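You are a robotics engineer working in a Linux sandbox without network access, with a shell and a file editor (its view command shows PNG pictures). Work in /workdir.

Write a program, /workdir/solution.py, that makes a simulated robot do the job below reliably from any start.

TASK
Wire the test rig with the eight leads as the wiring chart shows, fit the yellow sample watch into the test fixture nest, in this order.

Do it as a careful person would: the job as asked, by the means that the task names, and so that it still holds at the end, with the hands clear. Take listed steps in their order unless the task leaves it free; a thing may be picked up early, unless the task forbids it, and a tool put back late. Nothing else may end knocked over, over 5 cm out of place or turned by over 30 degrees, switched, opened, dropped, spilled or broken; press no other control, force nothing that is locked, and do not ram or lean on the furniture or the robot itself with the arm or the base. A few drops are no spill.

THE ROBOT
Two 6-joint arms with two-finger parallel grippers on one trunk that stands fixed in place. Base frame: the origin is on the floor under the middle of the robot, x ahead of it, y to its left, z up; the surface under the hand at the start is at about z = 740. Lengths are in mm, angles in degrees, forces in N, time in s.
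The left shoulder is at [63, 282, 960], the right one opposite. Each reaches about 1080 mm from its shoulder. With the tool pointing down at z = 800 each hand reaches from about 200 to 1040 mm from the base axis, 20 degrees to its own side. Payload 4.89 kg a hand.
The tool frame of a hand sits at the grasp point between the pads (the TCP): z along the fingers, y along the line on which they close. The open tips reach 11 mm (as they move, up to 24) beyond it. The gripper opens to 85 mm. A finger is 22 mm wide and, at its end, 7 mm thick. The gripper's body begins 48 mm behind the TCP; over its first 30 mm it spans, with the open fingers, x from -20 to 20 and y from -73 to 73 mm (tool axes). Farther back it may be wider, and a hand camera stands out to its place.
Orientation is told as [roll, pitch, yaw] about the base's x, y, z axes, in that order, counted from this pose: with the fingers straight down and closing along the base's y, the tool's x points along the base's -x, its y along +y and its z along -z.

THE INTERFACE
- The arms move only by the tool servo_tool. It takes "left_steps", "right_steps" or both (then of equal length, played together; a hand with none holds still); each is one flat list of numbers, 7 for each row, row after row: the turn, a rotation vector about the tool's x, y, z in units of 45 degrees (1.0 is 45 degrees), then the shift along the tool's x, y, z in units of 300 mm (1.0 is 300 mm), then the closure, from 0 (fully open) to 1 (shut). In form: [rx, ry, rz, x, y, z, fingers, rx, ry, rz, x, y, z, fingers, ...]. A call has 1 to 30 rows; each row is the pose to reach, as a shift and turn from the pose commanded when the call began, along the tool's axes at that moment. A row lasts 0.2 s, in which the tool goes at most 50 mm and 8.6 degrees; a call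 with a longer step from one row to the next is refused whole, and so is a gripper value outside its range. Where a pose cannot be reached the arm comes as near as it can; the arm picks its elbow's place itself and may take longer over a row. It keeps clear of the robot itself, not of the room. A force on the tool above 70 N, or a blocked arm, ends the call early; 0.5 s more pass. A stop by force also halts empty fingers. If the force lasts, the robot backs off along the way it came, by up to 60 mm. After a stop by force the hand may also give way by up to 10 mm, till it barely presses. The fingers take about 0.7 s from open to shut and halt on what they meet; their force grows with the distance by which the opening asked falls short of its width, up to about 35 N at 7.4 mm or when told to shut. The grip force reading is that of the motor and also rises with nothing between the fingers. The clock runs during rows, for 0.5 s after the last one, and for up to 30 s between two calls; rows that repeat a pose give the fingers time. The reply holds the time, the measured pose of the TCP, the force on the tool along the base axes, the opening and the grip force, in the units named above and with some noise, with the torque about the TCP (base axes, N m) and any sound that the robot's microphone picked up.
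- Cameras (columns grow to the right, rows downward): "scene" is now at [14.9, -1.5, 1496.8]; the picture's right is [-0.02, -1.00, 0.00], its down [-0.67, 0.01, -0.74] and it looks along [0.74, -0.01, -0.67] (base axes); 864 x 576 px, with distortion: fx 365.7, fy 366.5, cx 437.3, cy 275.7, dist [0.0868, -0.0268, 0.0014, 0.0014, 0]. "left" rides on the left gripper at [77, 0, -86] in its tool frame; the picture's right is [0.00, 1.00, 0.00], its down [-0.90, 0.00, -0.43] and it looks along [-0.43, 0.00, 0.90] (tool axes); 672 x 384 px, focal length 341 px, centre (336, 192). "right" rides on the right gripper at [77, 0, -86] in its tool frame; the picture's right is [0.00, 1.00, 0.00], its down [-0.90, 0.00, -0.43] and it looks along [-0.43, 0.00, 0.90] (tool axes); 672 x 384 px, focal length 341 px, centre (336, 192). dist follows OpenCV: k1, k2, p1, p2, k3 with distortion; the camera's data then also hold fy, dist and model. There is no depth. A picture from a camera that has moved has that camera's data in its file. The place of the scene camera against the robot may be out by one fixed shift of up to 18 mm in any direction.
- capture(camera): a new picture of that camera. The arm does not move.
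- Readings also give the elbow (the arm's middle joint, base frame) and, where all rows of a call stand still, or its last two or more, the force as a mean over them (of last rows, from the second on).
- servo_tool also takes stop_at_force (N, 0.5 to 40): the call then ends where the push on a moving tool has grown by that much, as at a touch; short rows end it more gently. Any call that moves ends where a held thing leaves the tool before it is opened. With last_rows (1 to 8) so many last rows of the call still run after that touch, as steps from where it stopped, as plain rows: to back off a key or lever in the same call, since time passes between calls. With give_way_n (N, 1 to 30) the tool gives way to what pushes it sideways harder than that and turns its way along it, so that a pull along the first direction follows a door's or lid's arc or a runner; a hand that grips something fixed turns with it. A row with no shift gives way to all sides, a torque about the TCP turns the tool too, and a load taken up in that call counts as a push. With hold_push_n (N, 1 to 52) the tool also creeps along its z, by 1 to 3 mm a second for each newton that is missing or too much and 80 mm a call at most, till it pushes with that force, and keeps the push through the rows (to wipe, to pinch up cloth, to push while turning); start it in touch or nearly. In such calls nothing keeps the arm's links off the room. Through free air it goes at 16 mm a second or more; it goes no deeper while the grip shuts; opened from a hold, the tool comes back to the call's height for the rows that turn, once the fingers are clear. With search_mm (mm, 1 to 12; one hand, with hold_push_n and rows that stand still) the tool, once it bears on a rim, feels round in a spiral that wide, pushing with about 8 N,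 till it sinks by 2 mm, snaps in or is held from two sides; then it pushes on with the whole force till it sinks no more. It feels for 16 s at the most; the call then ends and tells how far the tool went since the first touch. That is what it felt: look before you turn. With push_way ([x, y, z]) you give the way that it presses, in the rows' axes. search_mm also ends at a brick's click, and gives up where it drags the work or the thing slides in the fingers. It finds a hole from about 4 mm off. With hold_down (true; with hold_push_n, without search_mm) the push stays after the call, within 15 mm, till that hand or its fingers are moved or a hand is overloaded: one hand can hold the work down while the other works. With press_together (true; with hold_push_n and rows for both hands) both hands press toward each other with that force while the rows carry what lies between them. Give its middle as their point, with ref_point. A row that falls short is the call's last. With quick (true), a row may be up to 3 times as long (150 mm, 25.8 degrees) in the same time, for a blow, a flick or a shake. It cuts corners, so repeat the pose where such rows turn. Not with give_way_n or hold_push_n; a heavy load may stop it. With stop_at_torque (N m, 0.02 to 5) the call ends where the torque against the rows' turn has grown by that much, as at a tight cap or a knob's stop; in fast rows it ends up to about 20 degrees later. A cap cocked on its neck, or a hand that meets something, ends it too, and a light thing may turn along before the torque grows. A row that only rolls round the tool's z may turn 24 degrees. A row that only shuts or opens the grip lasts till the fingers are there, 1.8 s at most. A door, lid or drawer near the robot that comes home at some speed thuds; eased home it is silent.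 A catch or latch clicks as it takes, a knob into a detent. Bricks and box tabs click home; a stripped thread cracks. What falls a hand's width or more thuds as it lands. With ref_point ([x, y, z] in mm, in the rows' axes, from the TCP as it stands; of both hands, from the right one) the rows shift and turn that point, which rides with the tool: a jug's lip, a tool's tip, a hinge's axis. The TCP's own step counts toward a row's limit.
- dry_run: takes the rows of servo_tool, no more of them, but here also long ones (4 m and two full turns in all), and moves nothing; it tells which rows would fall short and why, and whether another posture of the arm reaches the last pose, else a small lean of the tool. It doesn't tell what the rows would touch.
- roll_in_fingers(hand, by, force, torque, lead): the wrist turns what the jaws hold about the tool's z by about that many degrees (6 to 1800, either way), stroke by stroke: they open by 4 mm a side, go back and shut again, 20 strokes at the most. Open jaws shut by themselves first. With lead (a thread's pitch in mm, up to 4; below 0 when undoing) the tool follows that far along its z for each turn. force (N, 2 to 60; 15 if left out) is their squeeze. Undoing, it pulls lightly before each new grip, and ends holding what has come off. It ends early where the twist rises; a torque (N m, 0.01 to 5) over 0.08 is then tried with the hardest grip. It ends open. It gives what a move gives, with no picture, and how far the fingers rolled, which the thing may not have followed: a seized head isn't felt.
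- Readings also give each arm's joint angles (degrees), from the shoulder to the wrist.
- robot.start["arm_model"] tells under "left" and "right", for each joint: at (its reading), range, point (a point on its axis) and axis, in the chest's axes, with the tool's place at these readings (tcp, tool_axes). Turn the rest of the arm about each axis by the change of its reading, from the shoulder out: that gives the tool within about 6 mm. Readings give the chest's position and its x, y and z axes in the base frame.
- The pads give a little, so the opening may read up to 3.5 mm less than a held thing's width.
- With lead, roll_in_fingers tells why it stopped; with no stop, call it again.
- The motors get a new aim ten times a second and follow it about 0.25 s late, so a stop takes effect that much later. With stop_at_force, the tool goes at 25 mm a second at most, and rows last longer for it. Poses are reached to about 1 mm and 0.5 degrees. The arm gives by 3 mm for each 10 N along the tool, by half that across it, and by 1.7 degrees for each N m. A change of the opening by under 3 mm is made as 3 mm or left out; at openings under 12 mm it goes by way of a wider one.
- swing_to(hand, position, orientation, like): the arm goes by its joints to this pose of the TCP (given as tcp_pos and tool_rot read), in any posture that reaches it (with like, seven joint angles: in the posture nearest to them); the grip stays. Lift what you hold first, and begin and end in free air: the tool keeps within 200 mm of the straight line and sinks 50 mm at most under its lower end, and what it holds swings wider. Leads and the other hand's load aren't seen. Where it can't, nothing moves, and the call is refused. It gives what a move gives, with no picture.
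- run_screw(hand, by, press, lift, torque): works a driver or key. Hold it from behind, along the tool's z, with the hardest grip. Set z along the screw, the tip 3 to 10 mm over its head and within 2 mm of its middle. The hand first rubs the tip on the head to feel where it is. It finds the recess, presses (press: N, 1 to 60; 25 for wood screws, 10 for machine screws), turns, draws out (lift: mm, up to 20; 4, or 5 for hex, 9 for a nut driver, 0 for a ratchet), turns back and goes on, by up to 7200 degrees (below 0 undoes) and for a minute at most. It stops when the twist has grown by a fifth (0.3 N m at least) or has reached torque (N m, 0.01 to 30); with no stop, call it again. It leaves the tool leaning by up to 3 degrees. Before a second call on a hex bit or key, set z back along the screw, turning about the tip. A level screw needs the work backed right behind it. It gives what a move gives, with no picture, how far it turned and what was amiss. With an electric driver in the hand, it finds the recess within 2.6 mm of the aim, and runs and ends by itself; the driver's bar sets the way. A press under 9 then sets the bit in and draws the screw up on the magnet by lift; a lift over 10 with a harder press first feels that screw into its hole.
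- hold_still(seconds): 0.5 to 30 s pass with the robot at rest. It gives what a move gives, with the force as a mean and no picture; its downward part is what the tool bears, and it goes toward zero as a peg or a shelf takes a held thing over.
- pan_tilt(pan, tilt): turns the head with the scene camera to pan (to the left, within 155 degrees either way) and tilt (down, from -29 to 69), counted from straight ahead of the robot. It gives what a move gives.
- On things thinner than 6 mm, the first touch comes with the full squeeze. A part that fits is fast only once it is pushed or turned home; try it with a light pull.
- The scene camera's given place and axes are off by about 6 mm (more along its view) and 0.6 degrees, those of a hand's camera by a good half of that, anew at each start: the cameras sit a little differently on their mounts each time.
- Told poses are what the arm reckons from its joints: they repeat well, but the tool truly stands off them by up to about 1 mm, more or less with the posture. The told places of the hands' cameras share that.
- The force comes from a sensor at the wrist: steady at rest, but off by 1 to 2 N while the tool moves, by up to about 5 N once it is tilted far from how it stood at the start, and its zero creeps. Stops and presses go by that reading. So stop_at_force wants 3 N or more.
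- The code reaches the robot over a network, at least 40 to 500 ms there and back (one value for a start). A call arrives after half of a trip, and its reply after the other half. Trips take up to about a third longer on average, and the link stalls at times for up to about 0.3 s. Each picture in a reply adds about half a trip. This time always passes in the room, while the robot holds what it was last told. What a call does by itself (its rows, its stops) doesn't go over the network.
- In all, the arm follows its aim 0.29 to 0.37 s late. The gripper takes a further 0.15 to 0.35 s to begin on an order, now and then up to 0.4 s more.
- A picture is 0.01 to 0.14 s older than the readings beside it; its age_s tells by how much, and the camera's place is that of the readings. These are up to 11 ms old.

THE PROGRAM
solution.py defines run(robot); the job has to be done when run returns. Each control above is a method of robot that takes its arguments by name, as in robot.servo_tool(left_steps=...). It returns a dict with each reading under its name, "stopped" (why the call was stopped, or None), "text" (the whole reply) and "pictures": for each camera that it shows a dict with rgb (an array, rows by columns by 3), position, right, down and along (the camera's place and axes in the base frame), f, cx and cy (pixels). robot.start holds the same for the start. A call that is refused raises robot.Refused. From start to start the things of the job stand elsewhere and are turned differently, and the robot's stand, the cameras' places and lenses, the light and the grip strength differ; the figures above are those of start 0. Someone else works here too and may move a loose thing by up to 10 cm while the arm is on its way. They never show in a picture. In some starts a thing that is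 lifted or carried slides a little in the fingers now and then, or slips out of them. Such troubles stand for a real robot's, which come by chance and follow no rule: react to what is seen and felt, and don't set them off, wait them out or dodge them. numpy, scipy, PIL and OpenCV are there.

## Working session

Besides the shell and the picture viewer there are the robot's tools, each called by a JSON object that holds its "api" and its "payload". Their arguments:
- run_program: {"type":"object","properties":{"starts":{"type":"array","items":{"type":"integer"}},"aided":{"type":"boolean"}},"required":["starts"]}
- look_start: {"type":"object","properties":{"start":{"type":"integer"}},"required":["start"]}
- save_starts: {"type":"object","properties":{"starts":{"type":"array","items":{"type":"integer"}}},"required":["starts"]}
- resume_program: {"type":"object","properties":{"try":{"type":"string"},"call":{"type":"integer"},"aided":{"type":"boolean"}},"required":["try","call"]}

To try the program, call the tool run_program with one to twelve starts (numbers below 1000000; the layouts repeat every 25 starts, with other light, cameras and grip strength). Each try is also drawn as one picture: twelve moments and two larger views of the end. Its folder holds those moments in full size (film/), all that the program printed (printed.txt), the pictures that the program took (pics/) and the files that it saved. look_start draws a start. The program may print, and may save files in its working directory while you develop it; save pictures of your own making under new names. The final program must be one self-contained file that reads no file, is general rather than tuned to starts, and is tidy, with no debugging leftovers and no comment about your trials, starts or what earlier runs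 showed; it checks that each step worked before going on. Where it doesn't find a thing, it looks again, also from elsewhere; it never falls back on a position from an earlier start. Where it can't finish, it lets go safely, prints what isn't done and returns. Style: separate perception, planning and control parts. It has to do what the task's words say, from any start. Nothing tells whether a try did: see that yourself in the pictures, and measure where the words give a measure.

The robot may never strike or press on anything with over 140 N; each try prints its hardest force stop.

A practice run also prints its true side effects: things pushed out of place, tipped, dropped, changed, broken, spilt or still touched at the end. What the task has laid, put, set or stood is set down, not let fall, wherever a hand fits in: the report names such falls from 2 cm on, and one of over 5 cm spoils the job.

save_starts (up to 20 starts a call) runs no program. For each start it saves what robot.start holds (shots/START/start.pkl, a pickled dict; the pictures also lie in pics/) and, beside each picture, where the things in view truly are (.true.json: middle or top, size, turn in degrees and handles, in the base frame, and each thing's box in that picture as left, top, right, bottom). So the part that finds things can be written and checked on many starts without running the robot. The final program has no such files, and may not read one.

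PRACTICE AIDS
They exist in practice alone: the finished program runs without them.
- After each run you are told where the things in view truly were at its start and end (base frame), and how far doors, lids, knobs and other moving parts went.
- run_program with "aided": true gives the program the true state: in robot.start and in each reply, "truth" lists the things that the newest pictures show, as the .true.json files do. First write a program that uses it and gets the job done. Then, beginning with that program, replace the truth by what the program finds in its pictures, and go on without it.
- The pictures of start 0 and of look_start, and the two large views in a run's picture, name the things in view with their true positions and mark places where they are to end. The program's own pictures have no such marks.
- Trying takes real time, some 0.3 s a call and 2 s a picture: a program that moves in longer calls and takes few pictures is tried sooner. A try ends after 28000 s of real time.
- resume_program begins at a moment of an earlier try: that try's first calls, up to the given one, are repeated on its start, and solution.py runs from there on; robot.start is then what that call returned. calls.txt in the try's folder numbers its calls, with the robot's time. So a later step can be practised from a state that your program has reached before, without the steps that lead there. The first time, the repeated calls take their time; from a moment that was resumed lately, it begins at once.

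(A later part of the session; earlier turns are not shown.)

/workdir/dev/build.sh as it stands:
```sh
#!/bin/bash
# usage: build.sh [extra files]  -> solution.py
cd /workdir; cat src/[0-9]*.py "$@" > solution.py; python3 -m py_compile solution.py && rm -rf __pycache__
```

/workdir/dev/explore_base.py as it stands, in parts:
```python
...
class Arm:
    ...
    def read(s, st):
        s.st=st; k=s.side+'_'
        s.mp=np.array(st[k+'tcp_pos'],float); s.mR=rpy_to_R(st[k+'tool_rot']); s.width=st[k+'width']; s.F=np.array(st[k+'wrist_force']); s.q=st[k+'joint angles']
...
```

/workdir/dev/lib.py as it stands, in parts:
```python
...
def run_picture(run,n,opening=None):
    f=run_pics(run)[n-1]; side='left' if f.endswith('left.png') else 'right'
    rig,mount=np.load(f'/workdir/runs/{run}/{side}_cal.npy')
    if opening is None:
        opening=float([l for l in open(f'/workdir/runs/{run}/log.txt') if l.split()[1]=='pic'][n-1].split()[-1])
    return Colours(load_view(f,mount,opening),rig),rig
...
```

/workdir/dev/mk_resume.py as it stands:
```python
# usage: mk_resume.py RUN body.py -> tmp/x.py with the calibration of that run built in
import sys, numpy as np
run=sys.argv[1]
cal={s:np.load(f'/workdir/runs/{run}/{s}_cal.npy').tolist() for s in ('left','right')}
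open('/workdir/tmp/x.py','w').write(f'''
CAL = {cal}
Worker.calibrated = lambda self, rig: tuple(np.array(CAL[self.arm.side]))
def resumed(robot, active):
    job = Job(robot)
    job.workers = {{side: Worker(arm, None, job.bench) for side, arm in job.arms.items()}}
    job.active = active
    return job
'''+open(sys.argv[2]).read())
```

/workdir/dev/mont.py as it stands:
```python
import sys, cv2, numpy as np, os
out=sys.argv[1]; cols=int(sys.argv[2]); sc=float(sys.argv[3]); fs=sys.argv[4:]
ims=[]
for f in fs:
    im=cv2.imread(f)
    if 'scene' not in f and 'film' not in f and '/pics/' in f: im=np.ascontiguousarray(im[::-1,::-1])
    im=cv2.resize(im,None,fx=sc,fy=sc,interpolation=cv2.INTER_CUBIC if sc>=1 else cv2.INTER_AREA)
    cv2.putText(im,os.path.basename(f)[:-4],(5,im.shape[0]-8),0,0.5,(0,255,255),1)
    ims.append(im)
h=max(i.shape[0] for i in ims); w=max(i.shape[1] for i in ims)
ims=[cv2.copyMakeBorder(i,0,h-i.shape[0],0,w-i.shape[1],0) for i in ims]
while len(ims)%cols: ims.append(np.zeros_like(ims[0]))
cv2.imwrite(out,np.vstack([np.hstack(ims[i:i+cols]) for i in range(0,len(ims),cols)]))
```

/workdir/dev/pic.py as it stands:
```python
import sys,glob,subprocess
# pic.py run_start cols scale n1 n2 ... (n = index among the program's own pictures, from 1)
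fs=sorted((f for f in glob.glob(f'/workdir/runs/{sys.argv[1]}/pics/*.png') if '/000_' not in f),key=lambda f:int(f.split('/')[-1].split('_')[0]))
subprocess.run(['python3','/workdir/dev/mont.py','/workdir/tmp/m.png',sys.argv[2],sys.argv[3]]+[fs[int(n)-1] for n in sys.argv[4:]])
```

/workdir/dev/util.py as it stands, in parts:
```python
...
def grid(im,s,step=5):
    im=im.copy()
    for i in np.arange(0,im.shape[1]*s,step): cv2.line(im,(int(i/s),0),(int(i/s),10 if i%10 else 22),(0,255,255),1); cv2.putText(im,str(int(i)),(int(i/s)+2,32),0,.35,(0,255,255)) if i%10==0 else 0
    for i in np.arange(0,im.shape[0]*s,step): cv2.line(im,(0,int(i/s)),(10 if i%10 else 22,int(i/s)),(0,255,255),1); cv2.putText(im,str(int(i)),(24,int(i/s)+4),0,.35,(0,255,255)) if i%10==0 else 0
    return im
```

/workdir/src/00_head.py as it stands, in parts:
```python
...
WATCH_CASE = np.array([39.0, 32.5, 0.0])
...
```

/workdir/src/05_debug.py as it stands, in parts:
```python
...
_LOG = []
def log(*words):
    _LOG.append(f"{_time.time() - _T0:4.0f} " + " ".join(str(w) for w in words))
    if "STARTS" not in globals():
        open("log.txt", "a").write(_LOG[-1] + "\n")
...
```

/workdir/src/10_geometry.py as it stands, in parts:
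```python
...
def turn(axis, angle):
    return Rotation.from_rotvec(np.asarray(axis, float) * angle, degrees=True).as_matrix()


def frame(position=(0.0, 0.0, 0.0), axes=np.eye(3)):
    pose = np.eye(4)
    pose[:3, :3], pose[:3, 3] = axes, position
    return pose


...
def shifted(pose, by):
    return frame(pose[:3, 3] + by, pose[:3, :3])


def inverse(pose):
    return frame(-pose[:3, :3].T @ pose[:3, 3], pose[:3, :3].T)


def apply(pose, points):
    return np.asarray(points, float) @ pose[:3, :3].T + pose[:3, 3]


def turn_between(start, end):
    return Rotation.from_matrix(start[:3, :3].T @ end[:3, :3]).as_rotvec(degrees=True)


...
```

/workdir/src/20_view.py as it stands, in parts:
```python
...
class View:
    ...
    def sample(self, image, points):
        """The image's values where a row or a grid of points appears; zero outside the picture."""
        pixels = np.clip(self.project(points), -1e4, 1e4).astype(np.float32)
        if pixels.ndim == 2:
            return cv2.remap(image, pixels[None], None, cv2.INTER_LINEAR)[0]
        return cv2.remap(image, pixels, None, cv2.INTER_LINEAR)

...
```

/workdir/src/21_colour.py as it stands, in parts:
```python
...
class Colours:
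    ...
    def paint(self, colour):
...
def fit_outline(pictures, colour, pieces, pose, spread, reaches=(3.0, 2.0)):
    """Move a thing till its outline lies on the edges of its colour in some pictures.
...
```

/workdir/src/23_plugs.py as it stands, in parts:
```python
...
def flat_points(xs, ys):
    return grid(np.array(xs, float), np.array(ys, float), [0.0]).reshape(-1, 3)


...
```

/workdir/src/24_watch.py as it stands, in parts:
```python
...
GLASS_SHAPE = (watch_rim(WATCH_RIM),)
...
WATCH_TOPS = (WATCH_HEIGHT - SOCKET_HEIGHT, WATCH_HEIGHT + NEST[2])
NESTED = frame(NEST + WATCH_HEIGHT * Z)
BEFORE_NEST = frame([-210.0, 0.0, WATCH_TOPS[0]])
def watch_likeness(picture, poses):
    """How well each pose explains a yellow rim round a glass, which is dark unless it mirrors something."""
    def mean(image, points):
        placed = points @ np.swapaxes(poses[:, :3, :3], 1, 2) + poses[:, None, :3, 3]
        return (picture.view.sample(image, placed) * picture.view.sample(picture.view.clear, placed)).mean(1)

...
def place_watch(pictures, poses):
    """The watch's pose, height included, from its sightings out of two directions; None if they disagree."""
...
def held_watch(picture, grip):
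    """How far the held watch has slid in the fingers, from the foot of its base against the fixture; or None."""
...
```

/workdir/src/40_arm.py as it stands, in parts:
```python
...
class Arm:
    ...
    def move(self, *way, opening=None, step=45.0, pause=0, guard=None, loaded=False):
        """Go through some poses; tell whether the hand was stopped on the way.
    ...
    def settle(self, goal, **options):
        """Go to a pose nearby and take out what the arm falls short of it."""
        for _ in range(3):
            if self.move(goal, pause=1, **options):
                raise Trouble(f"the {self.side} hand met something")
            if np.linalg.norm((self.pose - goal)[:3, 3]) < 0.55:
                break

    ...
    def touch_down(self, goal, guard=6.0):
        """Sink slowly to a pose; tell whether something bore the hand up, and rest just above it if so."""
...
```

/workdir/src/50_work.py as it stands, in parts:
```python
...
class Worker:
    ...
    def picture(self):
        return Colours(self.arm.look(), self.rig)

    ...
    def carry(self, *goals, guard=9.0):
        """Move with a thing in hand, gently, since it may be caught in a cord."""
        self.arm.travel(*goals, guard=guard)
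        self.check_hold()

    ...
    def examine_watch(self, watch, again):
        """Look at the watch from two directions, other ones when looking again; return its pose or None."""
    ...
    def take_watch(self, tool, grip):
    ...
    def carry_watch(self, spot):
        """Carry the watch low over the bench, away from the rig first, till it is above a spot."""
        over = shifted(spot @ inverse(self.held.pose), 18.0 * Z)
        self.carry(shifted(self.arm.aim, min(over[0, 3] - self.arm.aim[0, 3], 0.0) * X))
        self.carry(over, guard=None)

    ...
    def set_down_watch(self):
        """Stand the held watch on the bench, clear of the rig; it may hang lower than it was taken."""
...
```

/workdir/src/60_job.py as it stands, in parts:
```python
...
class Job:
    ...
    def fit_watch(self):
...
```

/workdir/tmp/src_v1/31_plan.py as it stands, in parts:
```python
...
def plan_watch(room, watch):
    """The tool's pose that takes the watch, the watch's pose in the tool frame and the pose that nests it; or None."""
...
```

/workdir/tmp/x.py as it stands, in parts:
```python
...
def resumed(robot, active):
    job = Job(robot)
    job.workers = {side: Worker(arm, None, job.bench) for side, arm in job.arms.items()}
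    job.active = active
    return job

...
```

```bash
cd /workdir && python3 dev/pic.py 028_start2010 2 1 198 200 201 212 213 214; awk '/ pic /{n++} {print n, $0}' runs/028_start2010/log.txt | awk '$1>200' | grep -E "watch| 4[45]\.[0-9]$" | cut -c1-110; sed -n 18,70p src/24_watch.py; cat src/21_colour.py
```

```text
201 2451   pic r [940.  -64.7 932.7] 44.8
212 2486   pic r [939.1 -60.6 932.1] 44.8
212 2486 watch 0.51 [929.3 -63.4 839.1]
213 2488   pic r [921.8 -63.5 933.9] 44.8
224 2527   pic r [939.8 -62.6 932. ] 44.8
224 2527 watch 0.55 [931.5 -63.5 839.1]
225 2529   pic r [924.1 -63.1 933.9] 44.8
236 2563   pic r [939.4 -64.6 932.9] 44.8
247 2596   pic r [938.5 -59.3 932.2] 44.8
258 2631   pic r [939.7 -61.4 931.6] 44.8
269 2664   pic r [937.9 -61.2 932.7] 44.8
269 2665 watch 0.51 [932.8 -64.4 839.1]
270 2666   pic r [925.1 -64.5 933. ] 44.8
281 2700   pic r [937.7 -59.8 931.5] 44.8
BEFORE_NEST = frame([-210.0, 0.0, WATCH_TOPS[0]])


def watch_likeness(picture, poses):
    """How well each pose explains a yellow rim round a glass, which is dark unless it mirrors something."""
    def mean(image, points):
        placed = points @ np.swapaxes(poses[:, :3, :3], 1, 2) + poses[:, None, :3, 3]
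        return (picture.view.sample(image, placed) * picture.view.sample(picture.view.clear, placed)).mean(1)

    length, width = (WATCH_CASE[:2] - WATCH_RIM) / 2
    rim = np.concatenate([flat_points([-length, length], np.arange(-9, 10, 3)),
                          flat_points(np.arange(-12, 13, 3), [-width, width])])
    glass = flat_points(np.arange(-14, 15, 7), [-11, 0, 11])
    yellow = ramp(picture.paint("yellow"), 0.1, 0.6) * ramp(picture.darkness, 0.5, 0.1)
    return mean(yellow, rim) * mean((1.0 - yellow) * (0.85 + 0.15 * ramp(picture.darkness, 0.2, 0.6)), glass)


def find_watch(picture, rig):
    """The pose of the watch, which may stand on the bench or on the fixture, or None."""
    best = (0.5, None)
    for top in WATCH_TOPS:
        cells = grid(np.arange(BENCH_FRONT, 150.0, 2.0), np.arange(-BENCH_HALF, BENCH_HALF, 2.0), [top])[:, :, 0]
        cells = apply(rig, cells)
        yellow, seen = picture.shows("yellow", cells)
        near = ndimage.maximum_filter(yellow * seen, 4)
        ring = np.mean([np.roll(near, step, (0, 1)) for step in RIM_STEPS], 0) - 2.0 * cv2.blur(yellow, (9, 9))
        for cell in peaks(cv2.blur(ring, (3, 3)), 0.45, 15)[:3]:
            seeds = cells[tuple(cell)] + flat_points(np.arange(-9.0, 9.1, 1.5), np.arange(-9.0, 9.1, 1.5))
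            poses = np.array([frame(seed, turn(Z, heading)) for heading in range(0, 180, 10) for seed in seeds])
            pose = poses[np.argmax(watch_likeness(picture, poses))]
            pose, edged = fit_outline([picture], "not yellow", GLASS_SHAPE, pose, [4.0, 4.0, 0.2, 0.1, 0.1, 10.0])
            likeness = watch_likeness(picture, pose[None])[0] * edged
            if likeness > best[0] + (0.0 if best[1] is None else 0.2):
                best = (likeness, pose)
    if best[1] is not None: log("watch", round(best[0], 2), best[1][:3, 3])
    return best[1]


def place_watch(pictures, poses):
    """The watch's pose, height included, from its sightings out of two directions; None if they disagree."""
    crossings = [np.eye(3) - np.outer(ray, ray)
                 for ray in (unit(pose[:3, 3] - picture.view.eye) for picture, pose in zip(pictures, poses))]
    middle = np.linalg.solve(sum(crossings), sum(crossing @ pose[:3, 3] for crossing, pose in zip(crossings, poses)))
    pose, edged = fit_outline(pictures, "not yellow", GLASS_SHAPE, frame(middle, poses[-1][:3, :3]),
                              [3.0, 3.0, 3.0, 6.0, 6.0, 10.0])
    log(" tilt", pose[2, :2] * 57.3, round(edged, 2))
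    if edged < 0.7:
        return None
    level = pose[2, 2] > np.cos(np.radians(3.5))
    return frame(pose[:3, 3], turn(Z, heading_of(pose[:3, 0]))) if level else pose


def held_watch(picture, grip):


# ---------------------------------------------------------------------------
# Perception: colours and outlines
# ---------------------------------------------------------------------------

HUES = {  # from, to and the usual saturation, against the bench's grey
    "red": (-25.0, 13.5, 0.75), "orange": (13.5, 39.0, 0.65), "yellow": (39.0, 85.0, 0.68),
    "green": (95.0, 175.0, 0.46), "blue": (-175.0, -116.0, 0.58), "purple": (-116.0, -45.0, 0.45),
}


def ramp(values, start, end):
    return np.clip((values - start) / (end - start), 0.0, 1.0).astype(np.float32)


class Colours:
    """How strongly each pixel of a view shows the colour of each lead."""

    def __init__(self, view, rig):
        self.view, self.scale = view, view.focal / (view.eye[2] - BENCH_HEIGHT)
        rows, columns = view.rgb.shape[:2]
        spots = view.at_height(grid(np.arange(rows), np.arange(columns))[..., ::-1], BENCH_HEIGHT)
        spots = apply(inverse(rig), spots)
        self.bench = (view.clear > 0.5) & (spots[..., 0] > BENCH_FRONT) & (spots[..., 0] < -4.0)
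        self.bench &= np.abs(spots[..., 1]) < BENCH_HALF
        plain = self.bench if self.bench.mean() > 0.03 else view.clear > 0.5
        tint = np.median(view.rgb[plain], axis=0)
        smooth = cv2.GaussianBlur(view.rgb, (0, 0), 0.7) / tint
        red, green, blue = np.moveaxis(smooth, -1, 0)
        warm, cold = red - (green + blue) / 2, (green - blue) * 0.866
        self.hue = np.degrees(np.arctan2(cold, warm))
        self.saturation = np.hypot(warm, cold) / np.maximum(smooth.max(-1), 0.45)
        self.yellowness = np.minimum(red, green) - blue
        light = smooth.mean(-1)
        level = self.bench_level(light, plain & (self.saturation < 0.15) & (light > 0.36))
        self.shade, self.darkness = light / level, -np.log(np.clip(smooth.max(-1) / level, 0.06, 1.1))
        self.brightest = np.clip(np.mean(250.0 / tint) / level, 1.12, 1.5)
        self.paints = {}

    def bench_level(self, light, plain):
        """The bench's brightness all over the picture, shadows included."""
        weight = plain[::4, ::4].astype(np.float32)
        small = light[::4, ::4]
        filling = (cv2.GaussianBlur(small * weight, (0, 0), 4) + 1e-4) / (cv2.GaussianBlur(weight, (0, 0), 4) + 1e-4)
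        filled = np.clip(np.where(weight > 0, small, filling) * 128, 1, 255).astype(np.uint8)
        window = int(np.clip(5.5 * self.scale, 4, 20)) * 2 + 1
        level = cv2.GaussianBlur(cv2.medianBlur(filled, window).astype(np.float32), (0, 0), 1.5)
        return cv2.resize(level, light.shape[::-1]) / 128

    def paint(self, colour):
        if colour not in self.paints:
            neutral = ramp(self.saturation, 0.32, 0.18)
            if colour == "white":
                paint = ramp((self.shade - 1) / (self.brightest - 1), 0.15, 0.8) * neutral
            elif colour == "black":
                size = int(2.5 * self.scale) * 2 + 1
                gloss = cv2.getStructuringElement(cv2.MORPH_ELLIPSE, (size, size))
                paint = cv2.morphologyEx(ramp(self.darkness, 0.25, 0.7), cv2.MORPH_CLOSE, gloss) * neutral
            else:
                start, end, usual = HUES[colour]
                paint = ramp(self.saturation, 0.2 * usual, 0.9 * usual)
                paint *= ramp(self.hue, start - 3, start + 3) * ramp(self.hue, end + 3, end - 3)
            self.paints[colour] = paint
        return self.paints[colour]

    def relief(self, colour):
        """An image that falls off at the edges of things of that colour."""
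        if colour == "dark":
            return 1.0 - np.minimum(self.shade, 1.3)
        if colour == "not yellow":
            return -self.yellowness
        return self.darkness if colour == "black" else self.paint(colour)

    def shows(self, colour, points):
        """The colour's strength at some points, and whether each is in view."""
        return self.view.sample(self.paint(colour), points), self.view.sees(points)


def outline(view, pose, pieces):
    """Points round a thing of convex pieces as a view shows it, with their outward directions.

    The points are in the thing's frame, the directions in the picture.
    """
    shadows = [view.project(apply(pose, piece)).astype(np.float32) for piece in pieces]
    hulls = [cv2.convexHull(shadow, returnPoints=False).ravel() for shadow in shadows]
    points, outward = [], []
    for index, (piece, shadow, hull) in enumerate(zip(pieces, shadows, hulls)):
        ring = np.append(hull, hull[0])
        sides = np.diff(shadow[ring], axis=0)
        lengths = np.append(0.0, np.cumsum(np.linalg.norm(sides, axis=1)))
        places = np.linspace(0.0, lengths[-1], int(np.clip(lengths[-1] / 2, 12, 90)), endpoint=False)
        rim = np.column_stack([np.interp(places, lengths, piece[ring, axis]) for axis in range(3)])
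        along = sides[np.searchsorted(lengths, places, "right") - 1]
        normals = along[:, ::-1] * [1, -1] / np.linalg.norm(along, axis=1, keepdims=True)
        beyond = view.project(apply(pose, rim)) + 1.5 * normals
        free = np.ones(len(rim), bool)
        for other in set(range(len(pieces))) - {index}:
            polygon = shadows[other][hulls[other]]
            free &= [cv2.pointPolygonTest(polygon, tuple(map(float, pixel)), True) < -0.5 for pixel in beyond]
        points.append(rim[free])
        outward.append(normals[free])
    return np.concatenate(points), np.concatenate(outward)


def find_edges(paint, pixels, outward, reach):
    """Where the paint ends along each outward direction, and how sharply."""
    offsets = np.arange(-reach - 1.5, reach + 1.6, 0.5)
    lines = (pixels[:, None] + offsets[:, None] * outward[:, None]).astype(np.float32)
    profile = cv2.remap(paint, lines[..., 0], lines[..., 1], cv2.INTER_LINEAR)
    drop = np.maximum(profile[:, :-6] - profile[:, 6:], 0.0)
    offsets = offsets[3:-3]
    best = offsets[np.argmax(drop * np.exp(-0.5 * (offsets / reach) ** 2), axis=1)]
    weights = drop ** 3 * (np.abs(offsets - best[:, None]) <= 1.5) + 1e-9
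    found = (weights * offsets).sum(1) / weights.sum(1)
    return pixels + found[:, None] * outward, weights.max(1) ** (1 / 3)


def search_outline(picture, colour, pieces, pose, shifts, angles):
    """The pose among some shifts and turns whose outline runs best along the colour's edges, and how well."""
    view, relief = picture.view, cv2.GaussianBlur(picture.relief(colour), (0, 0), 0.8)
    slopes = np.dstack([cv2.Sobel(relief, cv2.CV_32F, *order, scale=-0.125) for order in ((1, 0), (0, 1))])
    slopes /= np.linalg.norm(slopes, axis=-1, keepdims=True) + 0.06
    best = (pose, 0.0)
    for angle in angles:
        turned = pose @ frame(axes=turn(Z, angle))
        points, outward = outline(view, turned, pieces)
        points = apply(turned, points) + (shifts @ pose[:3, :3].T)[:, None]
        agreement = np.maximum((view.sample(slopes, points) * outward).sum(-1), 0.0) ** 2
        seen = view.sees(points)
        scores = (agreement * seen).sum(1) / np.maximum(seen.sum(1), 0.7 * seen.shape[1])
        if scores.max() > best[1]:
            best = (shifted(turned, pose[:3, :3] @ shifts[scores.argmax()]), float(scores.max()))
    return best


def fit_outline(pictures, colour, pieces, pose, spread, reaches=(3.0, 2.0)):
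    """Move a thing till its outline lies on the edges of its colour in some pictures.

    The spread tells how far it may shift and turn along its own axes. Returns the pose
    and the share of the outline in view that found an edge.
    """
    values, spread = np.zeros(7), np.append(spread, 0.5)
    for reach in reaches:
        marks = []
        for picture in pictures:
            view, placed = picture.view, pose @ small_frame(values)
            points, outward = outline(view, placed, pieces)
            seen = view.sees(apply(placed, points))
            if seen.sum() >= 8:
                points, outward = points[seen], outward[seen]
                pixels = view.project(apply(placed, points))
                edges, sharpness = find_edges(picture.relief(colour), pixels, outward, reach)
                marks.append((view, points, outward, edges, ramp(sharpness, 0.08, 0.35)))
        if not marks:
            return pose, 0.0

        def misses(trial):
            moved = pose @ small_frame(trial)
            return np.concatenate([((view.project(apply(moved, points)) - edges) * outward).sum(1) + trial[6]
                                   for view, points, outward, edges, _ in marks])

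        trust = np.concatenate([mark[4] for mark in marks])
        for _ in range(3):
            now = misses(values)
            slopes = np.column_stack([(misses(values + 0.01 * step) - now) / 0.01 for step in np.eye(7)])
            weights = trust / (1 + (now / (0.4 * reach)) ** 2) / 1.5 ** 2
            values = values - np.linalg.solve(slopes.T @ (slopes * weights[:, None]) + np.diag(spread ** -2.0),
                                              slopes.T @ (weights * now) + values / spread ** 2)
    return pose @ small_frame(values), float(np.mean(trust * (np.abs(misses(values)) < 1.3)))
```

View /workdir/tmp/m.png

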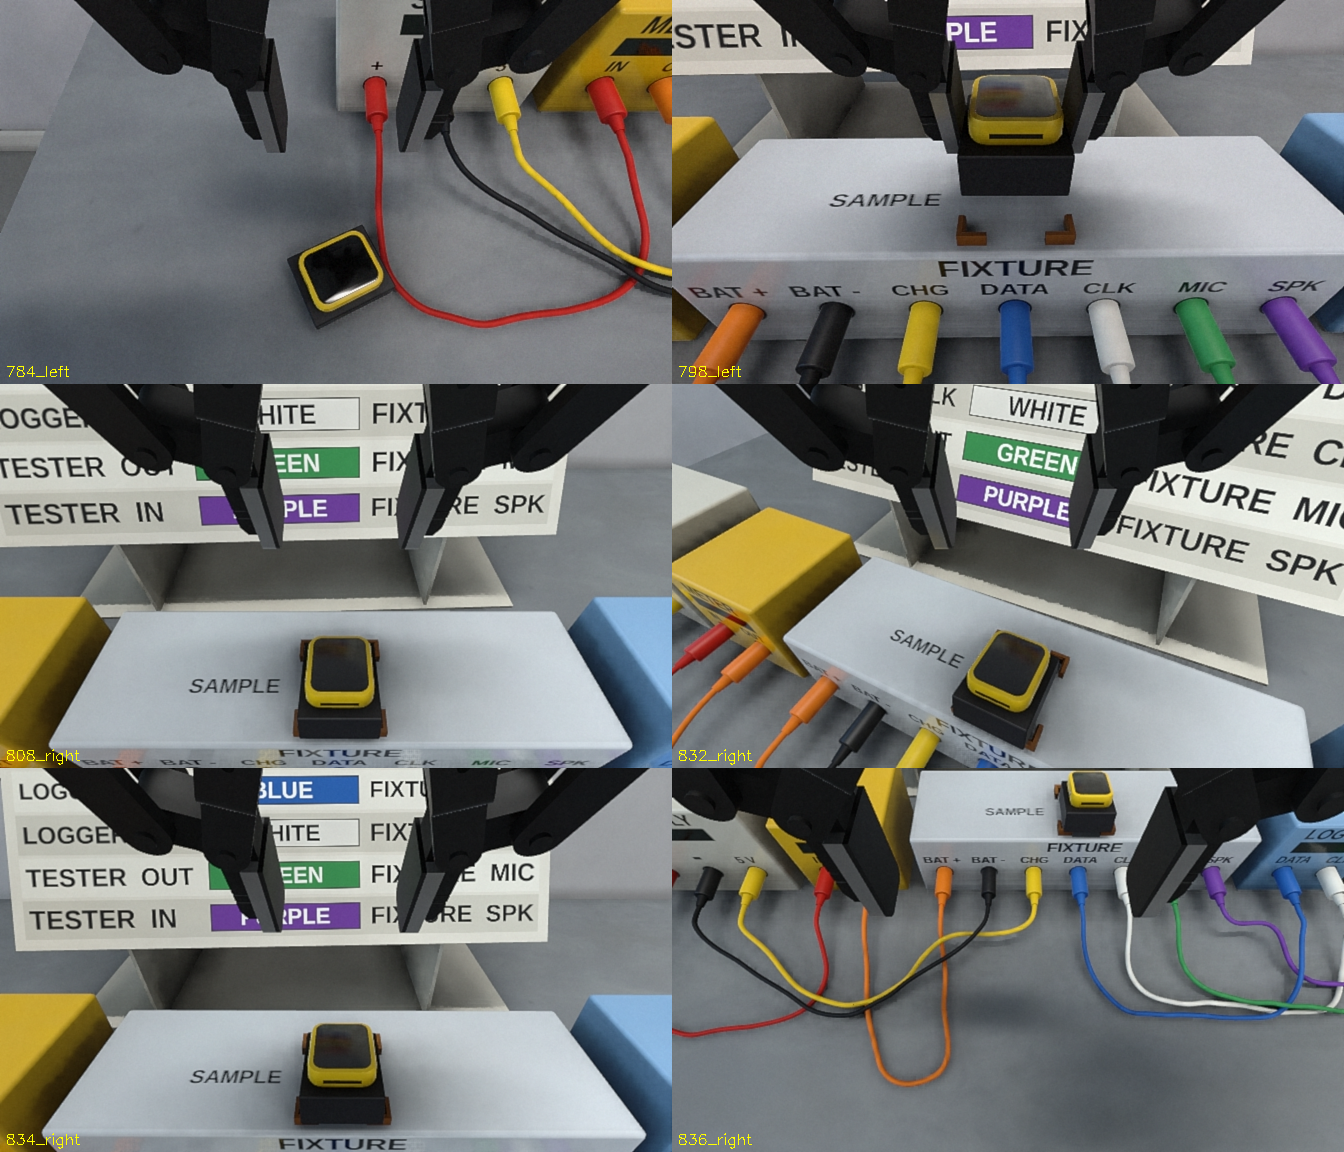

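```bash
cd /workdir && for s in 2024 2006; do awk '/ pic /{n++} {print n, $0}' runs/028_start$s/log.txt | awk '$1>170' | awk '/watch at/{f=1} f' | grep -v " pic \|watch [01]" | sed 's/stopped in row.*asked; the//' | cut -c1-170; echo; done; grep -h -E "watch held|watch set" runs/02[0168]*/log.txt | cut -c6-70 | paste - - | head -40;  python3 dev/pic.py 028_start2024 3 0.7 177 178 179 180 181 182
```

```text
178 2337  watch at (array([-99.5, 489.9,  -1.3]), 0)
178 2344  watch down [0.5 0.4 0.6]
178 2346  watch width 40.0 [0. 0. 0.]
178 2348 TROUBLE the watch has slipped
178 2349   STOP  c [796.4 474.8 787.6] [0.1 0.1 1. ]
180 2360  tilt [-1.7 -0.1] 1.0
180 2360  watch at (array([-99.7, 490.2,  -1.2]), 0)
180 2364  watch down [-0.2  0.2  0.1]
180 2367  watch width 40.0 [0. 0. 0.]
181 2385  watch held [ 1.9 -0.4 -1.4] 0.54
181 2393   STOP  c [928.  -15.2 839.7] [-0.2  0.2  1.3]
181 2394  watch set (0.0, 0.0) [0.  0.1 0.3]
181 2402   astray [0.9 0.1 1.8] [ 1.3 -1.5  0.7]
183 2409  tilt [-1.9 -0.3] 1.0
183 2409  watch at (array([33.7, -0.1, 68.3]), 0)

185 2450  watch at (array([-94.2, 532.1,  -0.4]), 91)
185 2457  watch down [0.2 0.1 0.4]
185 2459  watch width 29.2 [0. 0. 0.]
185 2459 TROUBLE the fingers did not close on the watch
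187 2471  tilt [-0.6 -0.5] 1.0
187 2471  watch at (array([-75. , 469.3,  -1. ]), 89)
187 2476  watch down [0.1 0.3 0.3]
187 2478  watch width 40.0 [0. 0. 0.]
187 2490   astray [-0.9 -0.2  2.5] [-0.7  0.4  0.7]
188 2496  watch held [ 1.9 -0.5 -0.5] 0.52
188 2503   STOP  c [ 923.4 -114.9  839.1] [-0.7 -0.8  1.5]
188 2504  watch set (0.0, 0.0) [ 0.   0.5 -0.4]
188 2512   astray [ 2.1  0.8 -0.7] [-0.3 -0.9  0.9]
190 2520  tilt [-2.  -0.3] 0.98
190 2520  watch at (array([32.6,  0.2, 68.6]), 0)

 watch held [ 1.3  0.4 -1.3] 0.53	 watch set (0.0, 0.0) True [ 0.4 -0.  -0.7]
 watch held [ 1.  -0.3 -1.1] 0.53	 watch set (0.0, 0.0) [-0.4 -0.5 -0.3]
 watch held [ 1.3  0.1 -1.7] 0.53	 watch set (0.0, 0.0) [-0.6  0.1  0. ]
 watch held [ 0.8  0.2 -0.4] 0.53	 watch set (0.0, 0.0) [0.7 0.2 0.1]
 watch held [ 1.3  0.3 -0.7] 0.54	 watch set (0.0, 0.0) [-0.5  0.2  0.1]
 watch held [ 1.5  0.2 -0.9] 0.54	 watch set (0.0, 0.0) [ 0.6  0.3 -0.2]
 watch held [ 1.3  0.2 -4.9] 0.53	 watch set (0.0, 0.0) [ 0.2  0.4 -1.6]
 watch held [ 2.8 -0.1 -0.9] 0.51	 watch set (0.0, 0.0) [ 0.8 -0.1  3.8]
 watch set (2.0, 0.0) [-0.1  0.  -0.9]	 watch held [ 1.7 -0.  -1.2] 0.54
 watch set (0.0, 0.0) [0.2 0.4 0.4]	 watch held [ 1.3 -0.2 -1.3] 0.54
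 watch set (0.0, 0.0) [0.2 0.  0.6]	 watch held [ 0.8  0.1 -0.7] 0.53
 watch set (0.0, 0.0) [ 0.  -0.2  0.3]	 watch held [ 0.9 -0.2 -1.1] 0.54
 watch set (0.0, 0.0) [-0.3  0.7 -0.2]	 watch held [ 1.2  0.2 -1.7] 0.53
 watch set (0.0, 0.0) [-0.1 -0.3  0.3]	 watch held [ 0.8  0.2 -1. ] 0.54
 watch set (0.0, 0.0) [ 0.  -0.5  0.1]	 watch held [ 0.9  0.3 -0.8] 0.53
 watch set (0.0, 0.0) [-0.2 -0.5  0. ]	 watch held [ 1.   0.1 -1.3] 0.54
 watch set (0.0, 0.0) [ 0.1  0.1 -0.1]	 watch held [ 1.   0.1 -0.5] 0.54
 watch set (0.0, 0.0) [0.4 0.2 0. ]	 watch held [ 0.8  0.3 -0.9] 0.53
 watch set (0.0, 0.0) [ 0.  -0.1 -0.4]	 watch held [ 2.   0.1 -2.5] 0.53
 watch set (0.0, 0.0) [ 0.6 -0.1  2.3]	 watch held [ 1.9 -0.5 -0.5] 0.52
 watch set (0.0, 0.0) [ 0.   0.5 -0.4]	 watch held [ 2.4 -1.3 -3.6] 0.54
 watch set (0.0, 0.0) [-0.1  0.4  2.3]	 watch held [ 0.8  0.4 -0.7] 0.54
 watch set (0.0, 0.0) [ 0.5 -0.1 -0.2]	 watch held [ 1.9 -0.4 -1.4] 0.54
 watch set (0.0, 0.0) [0.  0.1 0.3]	
```

View /workdir/tmp/m.png

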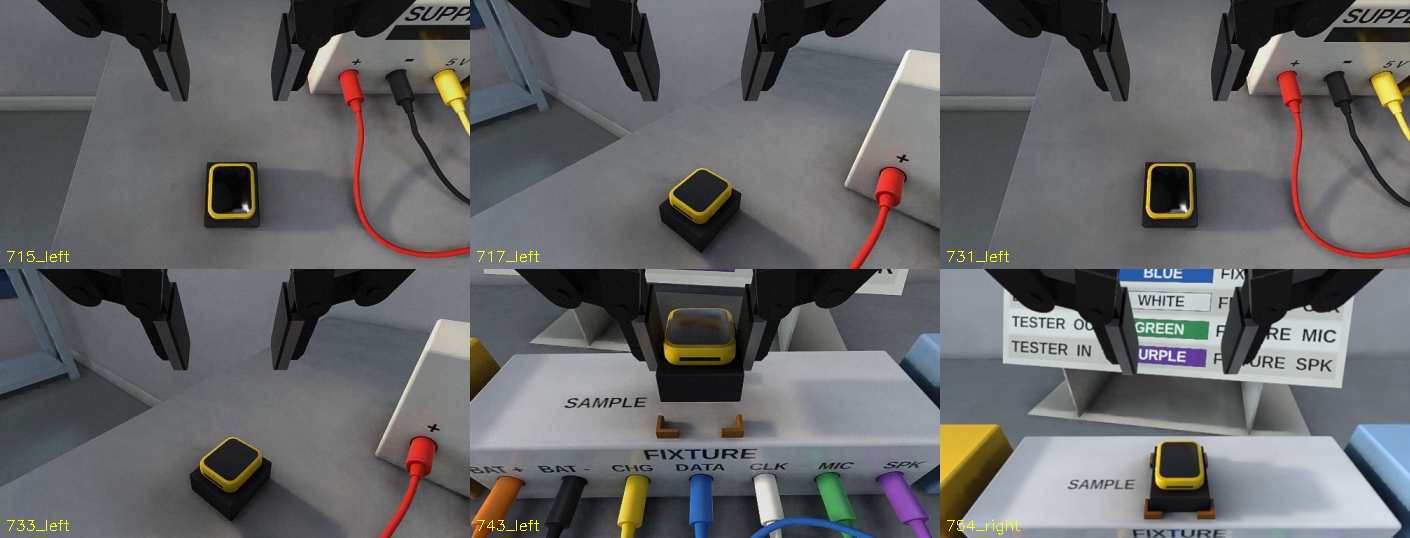

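```bash
cd /workdir && cat src/20_view.py; sed -n 1,70p src/10_geometry.py; grep -n "def flat_points" -A3 src/*.py; grep -n "def peaks" -A8 src/*.py; awk '/capture/{n++} {if(n>=197 && n<=201) print n,$0}' runs/028_start2010/calls.txt | tr '\n' ';'; grep -i "calib" runs/028_start*/log.txt | cut -c1-200
```

```text
# ---------------------------------------------------------------------------
# Perception: pictures
# ---------------------------------------------------------------------------

class View:
    """A picture of a hand camera with the camera's corrected place."""

    def __init__(self, picture, mount, tool, opening):
        self.rgb = np.ascontiguousarray(picture["rgb"]).astype(np.float32)
        self.focal = float(picture["f"])
        self.centre = np.array([picture["cx"], picture["cy"]], float)
        axes = np.column_stack([picture["right"], picture["down"], picture["along"]])
        self.told = frame(picture["position"], Rotation.from_matrix(axes).as_matrix())
        self.tool, self.opening = tool, opening
        self.remount(mount)

    def remount(self, mount):
        self.camera = self.told @ mount
        self.eye = self.camera[:3, 3]
        hidden = np.zeros(self.rgb.shape[:2], np.uint8)
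        for piece in hand_pieces(self.opening)[:4]:
            corners = np.round(self.project(apply(self.tool, piece))).astype(np.int32)
            cv2.fillConvexPoly(hidden, cv2.convexHull(corners), 1)
        self.clear = 1.0 - cv2.dilate(hidden, np.ones((9, 9), np.uint8)).astype(np.float32)

    def project(self, points, camera=None):
        local = apply(inverse(self.camera if camera is None else camera), points)
        return self.centre + self.focal * local[..., :2] / np.maximum(local[..., 2:], 1.0)

    def rays(self, pixels):
        flat = (np.asarray(pixels, float) - self.centre) / self.focal
        return np.concatenate([flat, np.ones_like(flat[..., :1])], -1) @ self.camera[:3, :3].T

    def at_height(self, pixels, height):
        rays = self.rays(pixels)
        return self.eye + rays * (height - self.eye[2]) / np.minimum(rays[..., 2:], -1e-3)

    def sample(self, image, points):
        """The image's values where a row or a grid of points appears; zero outside the picture."""
        pixels = np.clip(self.project(points), -1e4, 1e4).astype(np.float32)
        if pixels.ndim == 2:
            return cv2.remap(image, pixels[None], None, cv2.INTER_LINEAR)[0]
        return cv2.remap(image, pixels, None, cv2.INTER_LINEAR)

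    def sees(self, points):
        return self.sample(self.clear, points) > 0.5

    def grey(self):
        return self.rgb.mean(2)


def peaks(response, least, spacing):
    """Indices of the local maxima above a level, the highest first."""
    tops = np.argwhere((response == ndimage.maximum_filter(response, spacing)) & (response > least))
    return tops[np.argsort(-response[tuple(tops.T)])]


def fine_peak(response):
    """The highest point of a map to a fraction of a cell, or None where it lies on the rim."""
    row, column = np.unravel_index(np.argmax(response), response.shape)
    if not (0 < row < response.shape[0] - 1 and 0 < column < response.shape[1] - 1):
        return None
    lines = (response[row - 1:row + 2, column], response[row, column - 1:column + 2])
    return np.array([row, column]) + [(a - c) / (2 * (a - 2 * b + c) - 1e-9) for a, b, c in lines]


# ---------------------------------------------------------------------------
# Geometry
# ---------------------------------------------------------------------------

X, Y, Z = np.eye(3)
FINGERS_DOWN = np.diag([-1.0, 1.0, -1.0])


def unit(vector):
    return np.asarray(vector, float) / np.linalg.norm(vector)


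def wrap(angle):
    return (angle + 180.0) % 360.0 - 180.0


def turn(axis, angle):
    return Rotation.from_rotvec(np.asarray(axis, float) * angle, degrees=True).as_matrix()


def frame(position=(0.0, 0.0, 0.0), axes=np.eye(3)):
    pose = np.eye(4)
    pose[:3, :3], pose[:3, 3] = axes, position
    return pose


def small_frame(six):
    """A frame from a shift and a rotation vector."""
    return frame(six[:3], Rotation.from_rotvec(six[3:6], degrees=True).as_matrix())


def shifted(pose, by):
    return frame(pose[:3, 3] + by, pose[:3, :3])


def inverse(pose):
    return frame(-pose[:3, :3].T @ pose[:3, 3], pose[:3, :3].T)


def apply(pose, points):
    return np.asarray(points, float) @ pose[:3, :3].T + pose[:3, 3]


def turn_between(start, end):
    return Rotation.from_matrix(start[:3, :3].T @ end[:3, :3]).as_rotvec(degrees=True)


def between(start, end, share):
    position = start[:3, 3] + share * (end[:3, 3] - start[:3, 3])
    return frame(position, start[:3, :3] @ turn(turn_between(start, end), share))


def heading_of(vector):
    return float(np.degrees(np.arctan2(vector[1], vector[0])))


def tool_axes(heading, lean=0.0, bank=0.0):
    """Axes of a hand whose camera looks along a heading, the fingers leaning that way."""
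    return turn(Z, heading) @ turn(X, bank) @ turn(Y, -lean) @ FINGERS_DOWN


def grid(*ranges):
    return np.stack(np.meshgrid(*ranges, indexing="ij"), -1)


def tip_reach(opening):
    """How far the fingertips reach beyond the TCP."""
    return float(np.interp(opening, [0, 22, 30, 50, 70, 85], [24.2, 24.2, 23.6, 21.0, 16.5, 11.0]))

src/23_plugs.py:41:def flat_points(xs, ys):
src/23_plugs.py-42-    return grid(np.array(xs, float), np.array(ys, float), [0.0]).reshape(-1, 3)
src/23_plugs.py-43-
src/23_plugs.py-44-
src/20_view.py:53:def peaks(response, least, spacing):
src/20_view.py-54-    """Indices of the local maxima above a level, the highest first."""
src/20_view.py-55-    tops = np.argwhere((response == ndimage.maximum_filter(response, spacing)) & (response > least))
src/20_view.py-56-    return tops[np.argsort(-response[tuple(tops.T)])]
src/20_view.py-57-
src/20_view.py-58-
src/20_view.py-59-def fine_peak(response):
src/20_view.py-60-    """The highest point of a map to a fraction of a cell, or None where it lies on the rim."""
src/20_view.py-61-    row, column = np.unravel_index(np.argmax(response), response.shape)
197 726 1730.1 s capture;197 727 1735.4 s servo_tool;197 728 1739.3 s servo_tool;198 729 1739.4 s capture;198 730 1742.8 s servo_tool;199 731 1742.8 s capture;199 732 1747.9 s servo_tool;199 733 1749.0 s servo_tool;199 734 1750.2 s servo_tool;199 735 1752.7 s servo_tool;199 736 1754.8 s servo_tool;199 737 1756.3 s servo_tool;199 738 1760.7 s servo_tool;199 739 1764.7 s servo_tool;199 740 1766.6 s servo_tool;199 741 1770.0 s servo_tool;200 742 1770.0 s capture;200 743 1771.5 s servo_tool;200 744 1772.6 s servo_tool;200 745 1774.6 s servo_tool;200 746 1775.5 s servo_tool;200 747 1776.5 s servo_tool;200 748 1777.8 s servo_tool;200 749 1780.0 s servo_tool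;200 750 1785.5 s servo_tool;200 751 1790.7 s servo_tool;201 752 1790.8 s capture;201 753 1794.7 s servo_tool;
```

```bash
cd /workdir && mkdir -p tmp/keep && cp -r runs/028_start2010/pics tmp/keep/2010_pics && python3 - <<'E'
def sub(path,a,b):
    t=open(path).read(); assert t.count(a)==1,(path,a,t.count(a)); open(path,'w').write(t.replace(a,b))
p='src/24_watch.py'
sub(p,'''NESTED = frame(''','''WATCH_TILTS = [frame(2.5 * Z, turn(axis, angle)) for axis in (Y, X) for angle in (9.0, -9.0, 18.0, -18.0)]
WATCH_FACES = np.concatenate([  # points on the top and on the end of the case that a hand's camera sees
    flat_points(np.arange(-19.0, 23.0), np.arange(-18.0, 19.0)),
    grid([-WATCH_CASE[0] / 2], np.arange(-18.0, 19.0), np.arange(-13.0, 0.0)).reshape(-1, 3)])
NESTED = frame(''')
sub(p,'''def find_watch(''','''def fit_watch(picture, level):
    """The likeness and pose of a watch about a level pose; it may be tilted by something under it."""
    def fitted(start, spread):
        pose, edged = fit_outline([picture], "not yellow", GLASS_SHAPE, start, spread)
        return watch_likeness(picture, pose[None])[0] * edged, pose

    fits = [fitted(level, [4.0, 4.0, 0.2, 0.1, 0.1, 10.0])]
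    if 0.1 < fits[0][0] < 0.8:
        tilted = (fitted(level @ tilt, [4.0, 4.0, 2.0, 4.0, 4.0, 10.0]) for tilt in WATCH_TILTS)
        fits += [(likeness - 0.15, pose) for likeness, pose in tilted]
    return max(fits, key=lambda fit: fit[0])


def find_watch(''')
sub(p,'''            pose = poses[np.argmax(watch_likeness(picture, poses))]
            pose, edged = fit_outline([picture], "not yellow", GLASS_SHAPE, pose, [4.0, 4.0, 0.2, 0.1, 0.1, 10.0])
            likeness = watch_likeness(picture, pose[None])[0] * edged
''','''            likeness, pose = fit_watch(picture, poses[np.argmax(watch_likeness(picture, poses))])
''')
t=open(p).read(); t=t[:t.index('def held_watch(')]+'''def watch_slide(taken, now, grip):
    """The held watch's pose in the frame that it had when it was taken, from pictures then and now; or None."""
    def pattern(picture, poses, blur):
        yellow = cv2.GaussianBlur(picture.paint("yellow"), (0, 0), blur)
        points = WATCH_FACES @ np.swapaxes(poses[:, :3, :3], 1, 2) + poses[:, None, :3, 3]
        values = picture.view.sample(yellow, apply(picture.view.tool @ grip, points))
        values -= values.mean(1, keepdims=True)
        return values / (np.linalg.norm(values, axis=1, keepdims=True) + 1e-6)

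    best, match = np.eye(4), 0.0
    for step, count in ((2.0, 6), (0.7, 4), (0.25, 4)):
        steps = step * np.arange(-count, count + 1)
        pitches = [turn(Y, 2.0 * angle) for angle in steps]
        poses = best @ np.array([frame([x, 0.0, z], pitch) for x in steps for z in steps for pitch in pitches])
        matches = pattern(now, poses, 0.7 + step) @ pattern(taken, np.eye(4)[None], 0.7 + step)[0]
        best, match = poses[np.argmax(matches)], matches.max()
    log(" watch held", best[:3, 3], "pitch", round(turn_between(np.eye(4), best)[1], 1), round(match, 2))
    return best if match > 0.6 else None
'''
open(p,'w').write(t)
E
cat > tmp/t.py <<'E'
exec(open('/workdir/dev/lib.py').read())
name='028_start2010'
for n in (198,199,201,212,213,214,224,225,236,247,258,269,270,281):
    p,rig=run_picture(name,n); t=time.time(); w=find_watch(p,rig)
    print(n,_LOG[-1] if w is not None else None, w is not None and (apply(inverse(rig@NESTED),w[:3,3]).round(1),(w[:2,2]*57.3).round(1)),round(time.time()-t,2))
for a in (212,224,269):
    P=[run_picture(name,n)[0] for n in (a,a+1)]; w=place_watch(P,[find_watch(p,rig) for p in P]); print(_LOG[-1],w is not None and apply(inverse(rig@NESTED),w[:3,3]).round(1))
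E
python3 tmp/t.py
```

```text
198    1 watch 0.98 [776.9 345.4 766.9] (array([-157.9,  408.9,  -70. ]), array([-0., -0.])) 0.49
199    1 watch 0.99 [778.3 346.3 766.9] (array([-156.6,  409.8,  -70. ]), array([ 0., -0.])) 0.15
201    1 watch 0.6 [929.3 -64.4 841.9] (array([-3.8,  0.6,  2.8]), array([10.6, -0. ])) 0.36
212    2 watch 0.78 [929.6 -64.  841.7] (array([-3.6,  0.9,  2.6]), array([10.1, -0.1])) 0.6
213    3 watch 0.54 [929.5 -64.4 841.6] (array([-3.6,  0.6,  2.6]), array([10.7,  0.2])) 0.36
214 None False 0.79
224    4 watch 0.77 [929.6 -64.2 841.7] (array([-3.6,  0.8,  2.6]), array([11.5, -0.2])) 0.47
225    5 watch 0.56 [929.5 -64.3 841.8] (array([-3.6,  0.7,  2.7]), array([10.8,  0.1])) 0.46
236    5 watch 0.53 [929.4 -64.5 841.9] (array([-3.7,  0.5,  2.8]), array([10.4, -0. ])) 0.46
247    6 watch 0.77 [929.5 -64.2 841.6] (array([-3.6,  0.8,  2.5]), array([10.1, -0.3])) 0.49
258    6 watch 0.77 [929.5 -64.2 841.5] (array([-3.7,  0.8,  2.4]), array([10. , -0.2])) 0.5
269    7 watch 0.51 [932.8 -64.4 839.1] (array([-0.4,  0.5,  0. ]), array([0., 0.])) 0.33
270    7 watch 0.53 [929.5 -64.4 841.7] (array([-3.6,  0.6,  2.6]), array([10.8,  0. ])) 0.46
281    8 watch 0.78 [929.2 -64.2 841.8] (array([-3.9,  0.7,  2.7]), array([11.1, -0.4])) 0.6
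   9  tilt [-10.   0.] 0.89 [-3.9  0.7  3.1]
  11  tilt [-10.4  -0. ] 0.91 [-4.   0.7  2.9]
  12  tilt [-11.1  -0.1] 0.81 [-1.4  0.5 -0.4]
```

```bash
cd /workdir && cat > tmp/body.py <<'E'

def run(robot):
    import pickle
    job = resumed(robot, "left"); worker = job.workers["left"]; arm = worker.arm
    watch = worker.examine_watch(worker.rig @ frame([-125, 409, -1.5]), 0)
    tool, grip = plan_watch(worker.room, watch, worker.rig @ NESTED)
    worker.take_watch(tool, grip)
    data = []
    def shot(tag): 
        pic = robot.capture(camera="left")["pictures"]["left"]
        data.append((tag, dict(pic), arm.pose, arm.opening))
    spot = worker.rig @ frame([-140, 480, -1.5])
    worker.carry_watch(spot); held = worker.held.pose
    shot("lifted")
    arm.touch_down(shifted(spot @ inverse(held), -4 * Z), 4.0)
    shot("taken"); base = arm.pose; w = base @ held
    arm.move(opening=44.0, pause=3)
    for dx, dz, pitch in ((0,0,0),(3,0,0),(-3,0,0),(0,-3,0),(3,-3,0),(0,0,5),(0,0,-5),(6,-5,10),(-7,-4,-12),(2,-8,16),(0,0,0)):
        arm.settle(w @ inverse(frame([dx, 0, dz], turn(Y, pitch))) @ inverse(held), step=8.0)
        shot("moved")
    arm.move(opening=29.0, pause=4); shot("taken")
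    worker.carry(shifted(arm.aim, 18 * Z)); worker.carry_watch(worker.rig @ BEFORE_NEST); shot("front")
    over = shifted(worker.rig @ NESTED @ inverse(held), 25.0 * Z)
    worker.carry(shifted(over, -65.0 * X), guard=None); worker.carry(over); shot("over")
    pickle.dump((data, held, w, worker.rig, arm.mount), open("slides.pkl", "wb"))
    worker.set_down_watch()
E
python3 dev/mk_resume.py 028_start2010 tmp/body.py && ./dev/build.sh tmp/x.py
```

```text
(no output)
```

{"api": "resume_program", "payload": {"try": "028_start2010", "call": 727}}

```text
start 2010: the program ran to its end; ended at 1836 s after 64 calls; force stops 0; side effects: none; picture: runs/029_start2010/film.png
truly, at the start (base frame, mm): red lead middle [852.0, 185.0, 743.0]; red plug middle [764.0, 224.0, 747.0], turned -98.0 degrees; red plug middle [757.0, 180.0, 747.0], turned -98.0 degrees; black lead middle [801.0, -34.0, 744.0]; black plug middle [699.0, -13.0, 747.0], turned -90.0 degrees; black plug middle [690.0, -54.0, 747.0], turned -91.0 degrees; yellow lead middle [786.0, 305.0, 743.0]; yellow plug middle [686.0, 349.0, 747.0], turned -72.0 degrees; yellow plug middle [700.0, 307.0, 747.0], turned -72.0 degrees; orange lead middle [793.0, 11.0, 744.0]; orange plug middle [726.0, 99.0, 747.0], turned -131.0 degrees; orange plug middle [701.0, 65.0, 747.0], turned -128.0 degrees; blue lead middle [854.0, -316.0, 743.0]; blue plug middle [767.0, -299.0, 747.0], turned -101.0 degrees; blue plug middle [758.0, -342.0, 747.0], turned -101.0 degrees; white lead middle [859.0, -117.0, 747.0]
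truly, at the end (base frame, mm): red lead middle [793.0, 244.0, 751.0]; black lead middle [806.0, 148.0, 760.0]; black plug middle [886.0, 19.0, 770.0], turned -90.0 degrees; yellow lead middle [815.0, 115.0, 759.0]; yellow plug middle [886.0, -23.0, 770.0], turned 90.0 degrees; orange lead middle [783.0, 87.0, 752.0]; orange plug middle [886.0, 61.0, 770.0], turned 90.0 degrees; blue lead middle [797.0, -163.0, 752.0]; blue plug middle [888.0, -259.0, 770.0], turned 90.0 degrees; blue plug middle [888.0, -65.0, 770.0], turned 90.0 degrees; white lead middle [800.0, -203.0, 751.0]; white plug middle [888.0, -301.0, 770.0], turned 89.0 degrees; white plug middle [888.0, -107.0, 770.0], turned 90.0 degrees; green lead middle [800.0, -256.0, 755.0]; green plug middle [888.0, -369.0, 770.0], turned 90.0 degrees; green plug middle [888.0, -149.0, 770.0], turned 90.0 degrees
```

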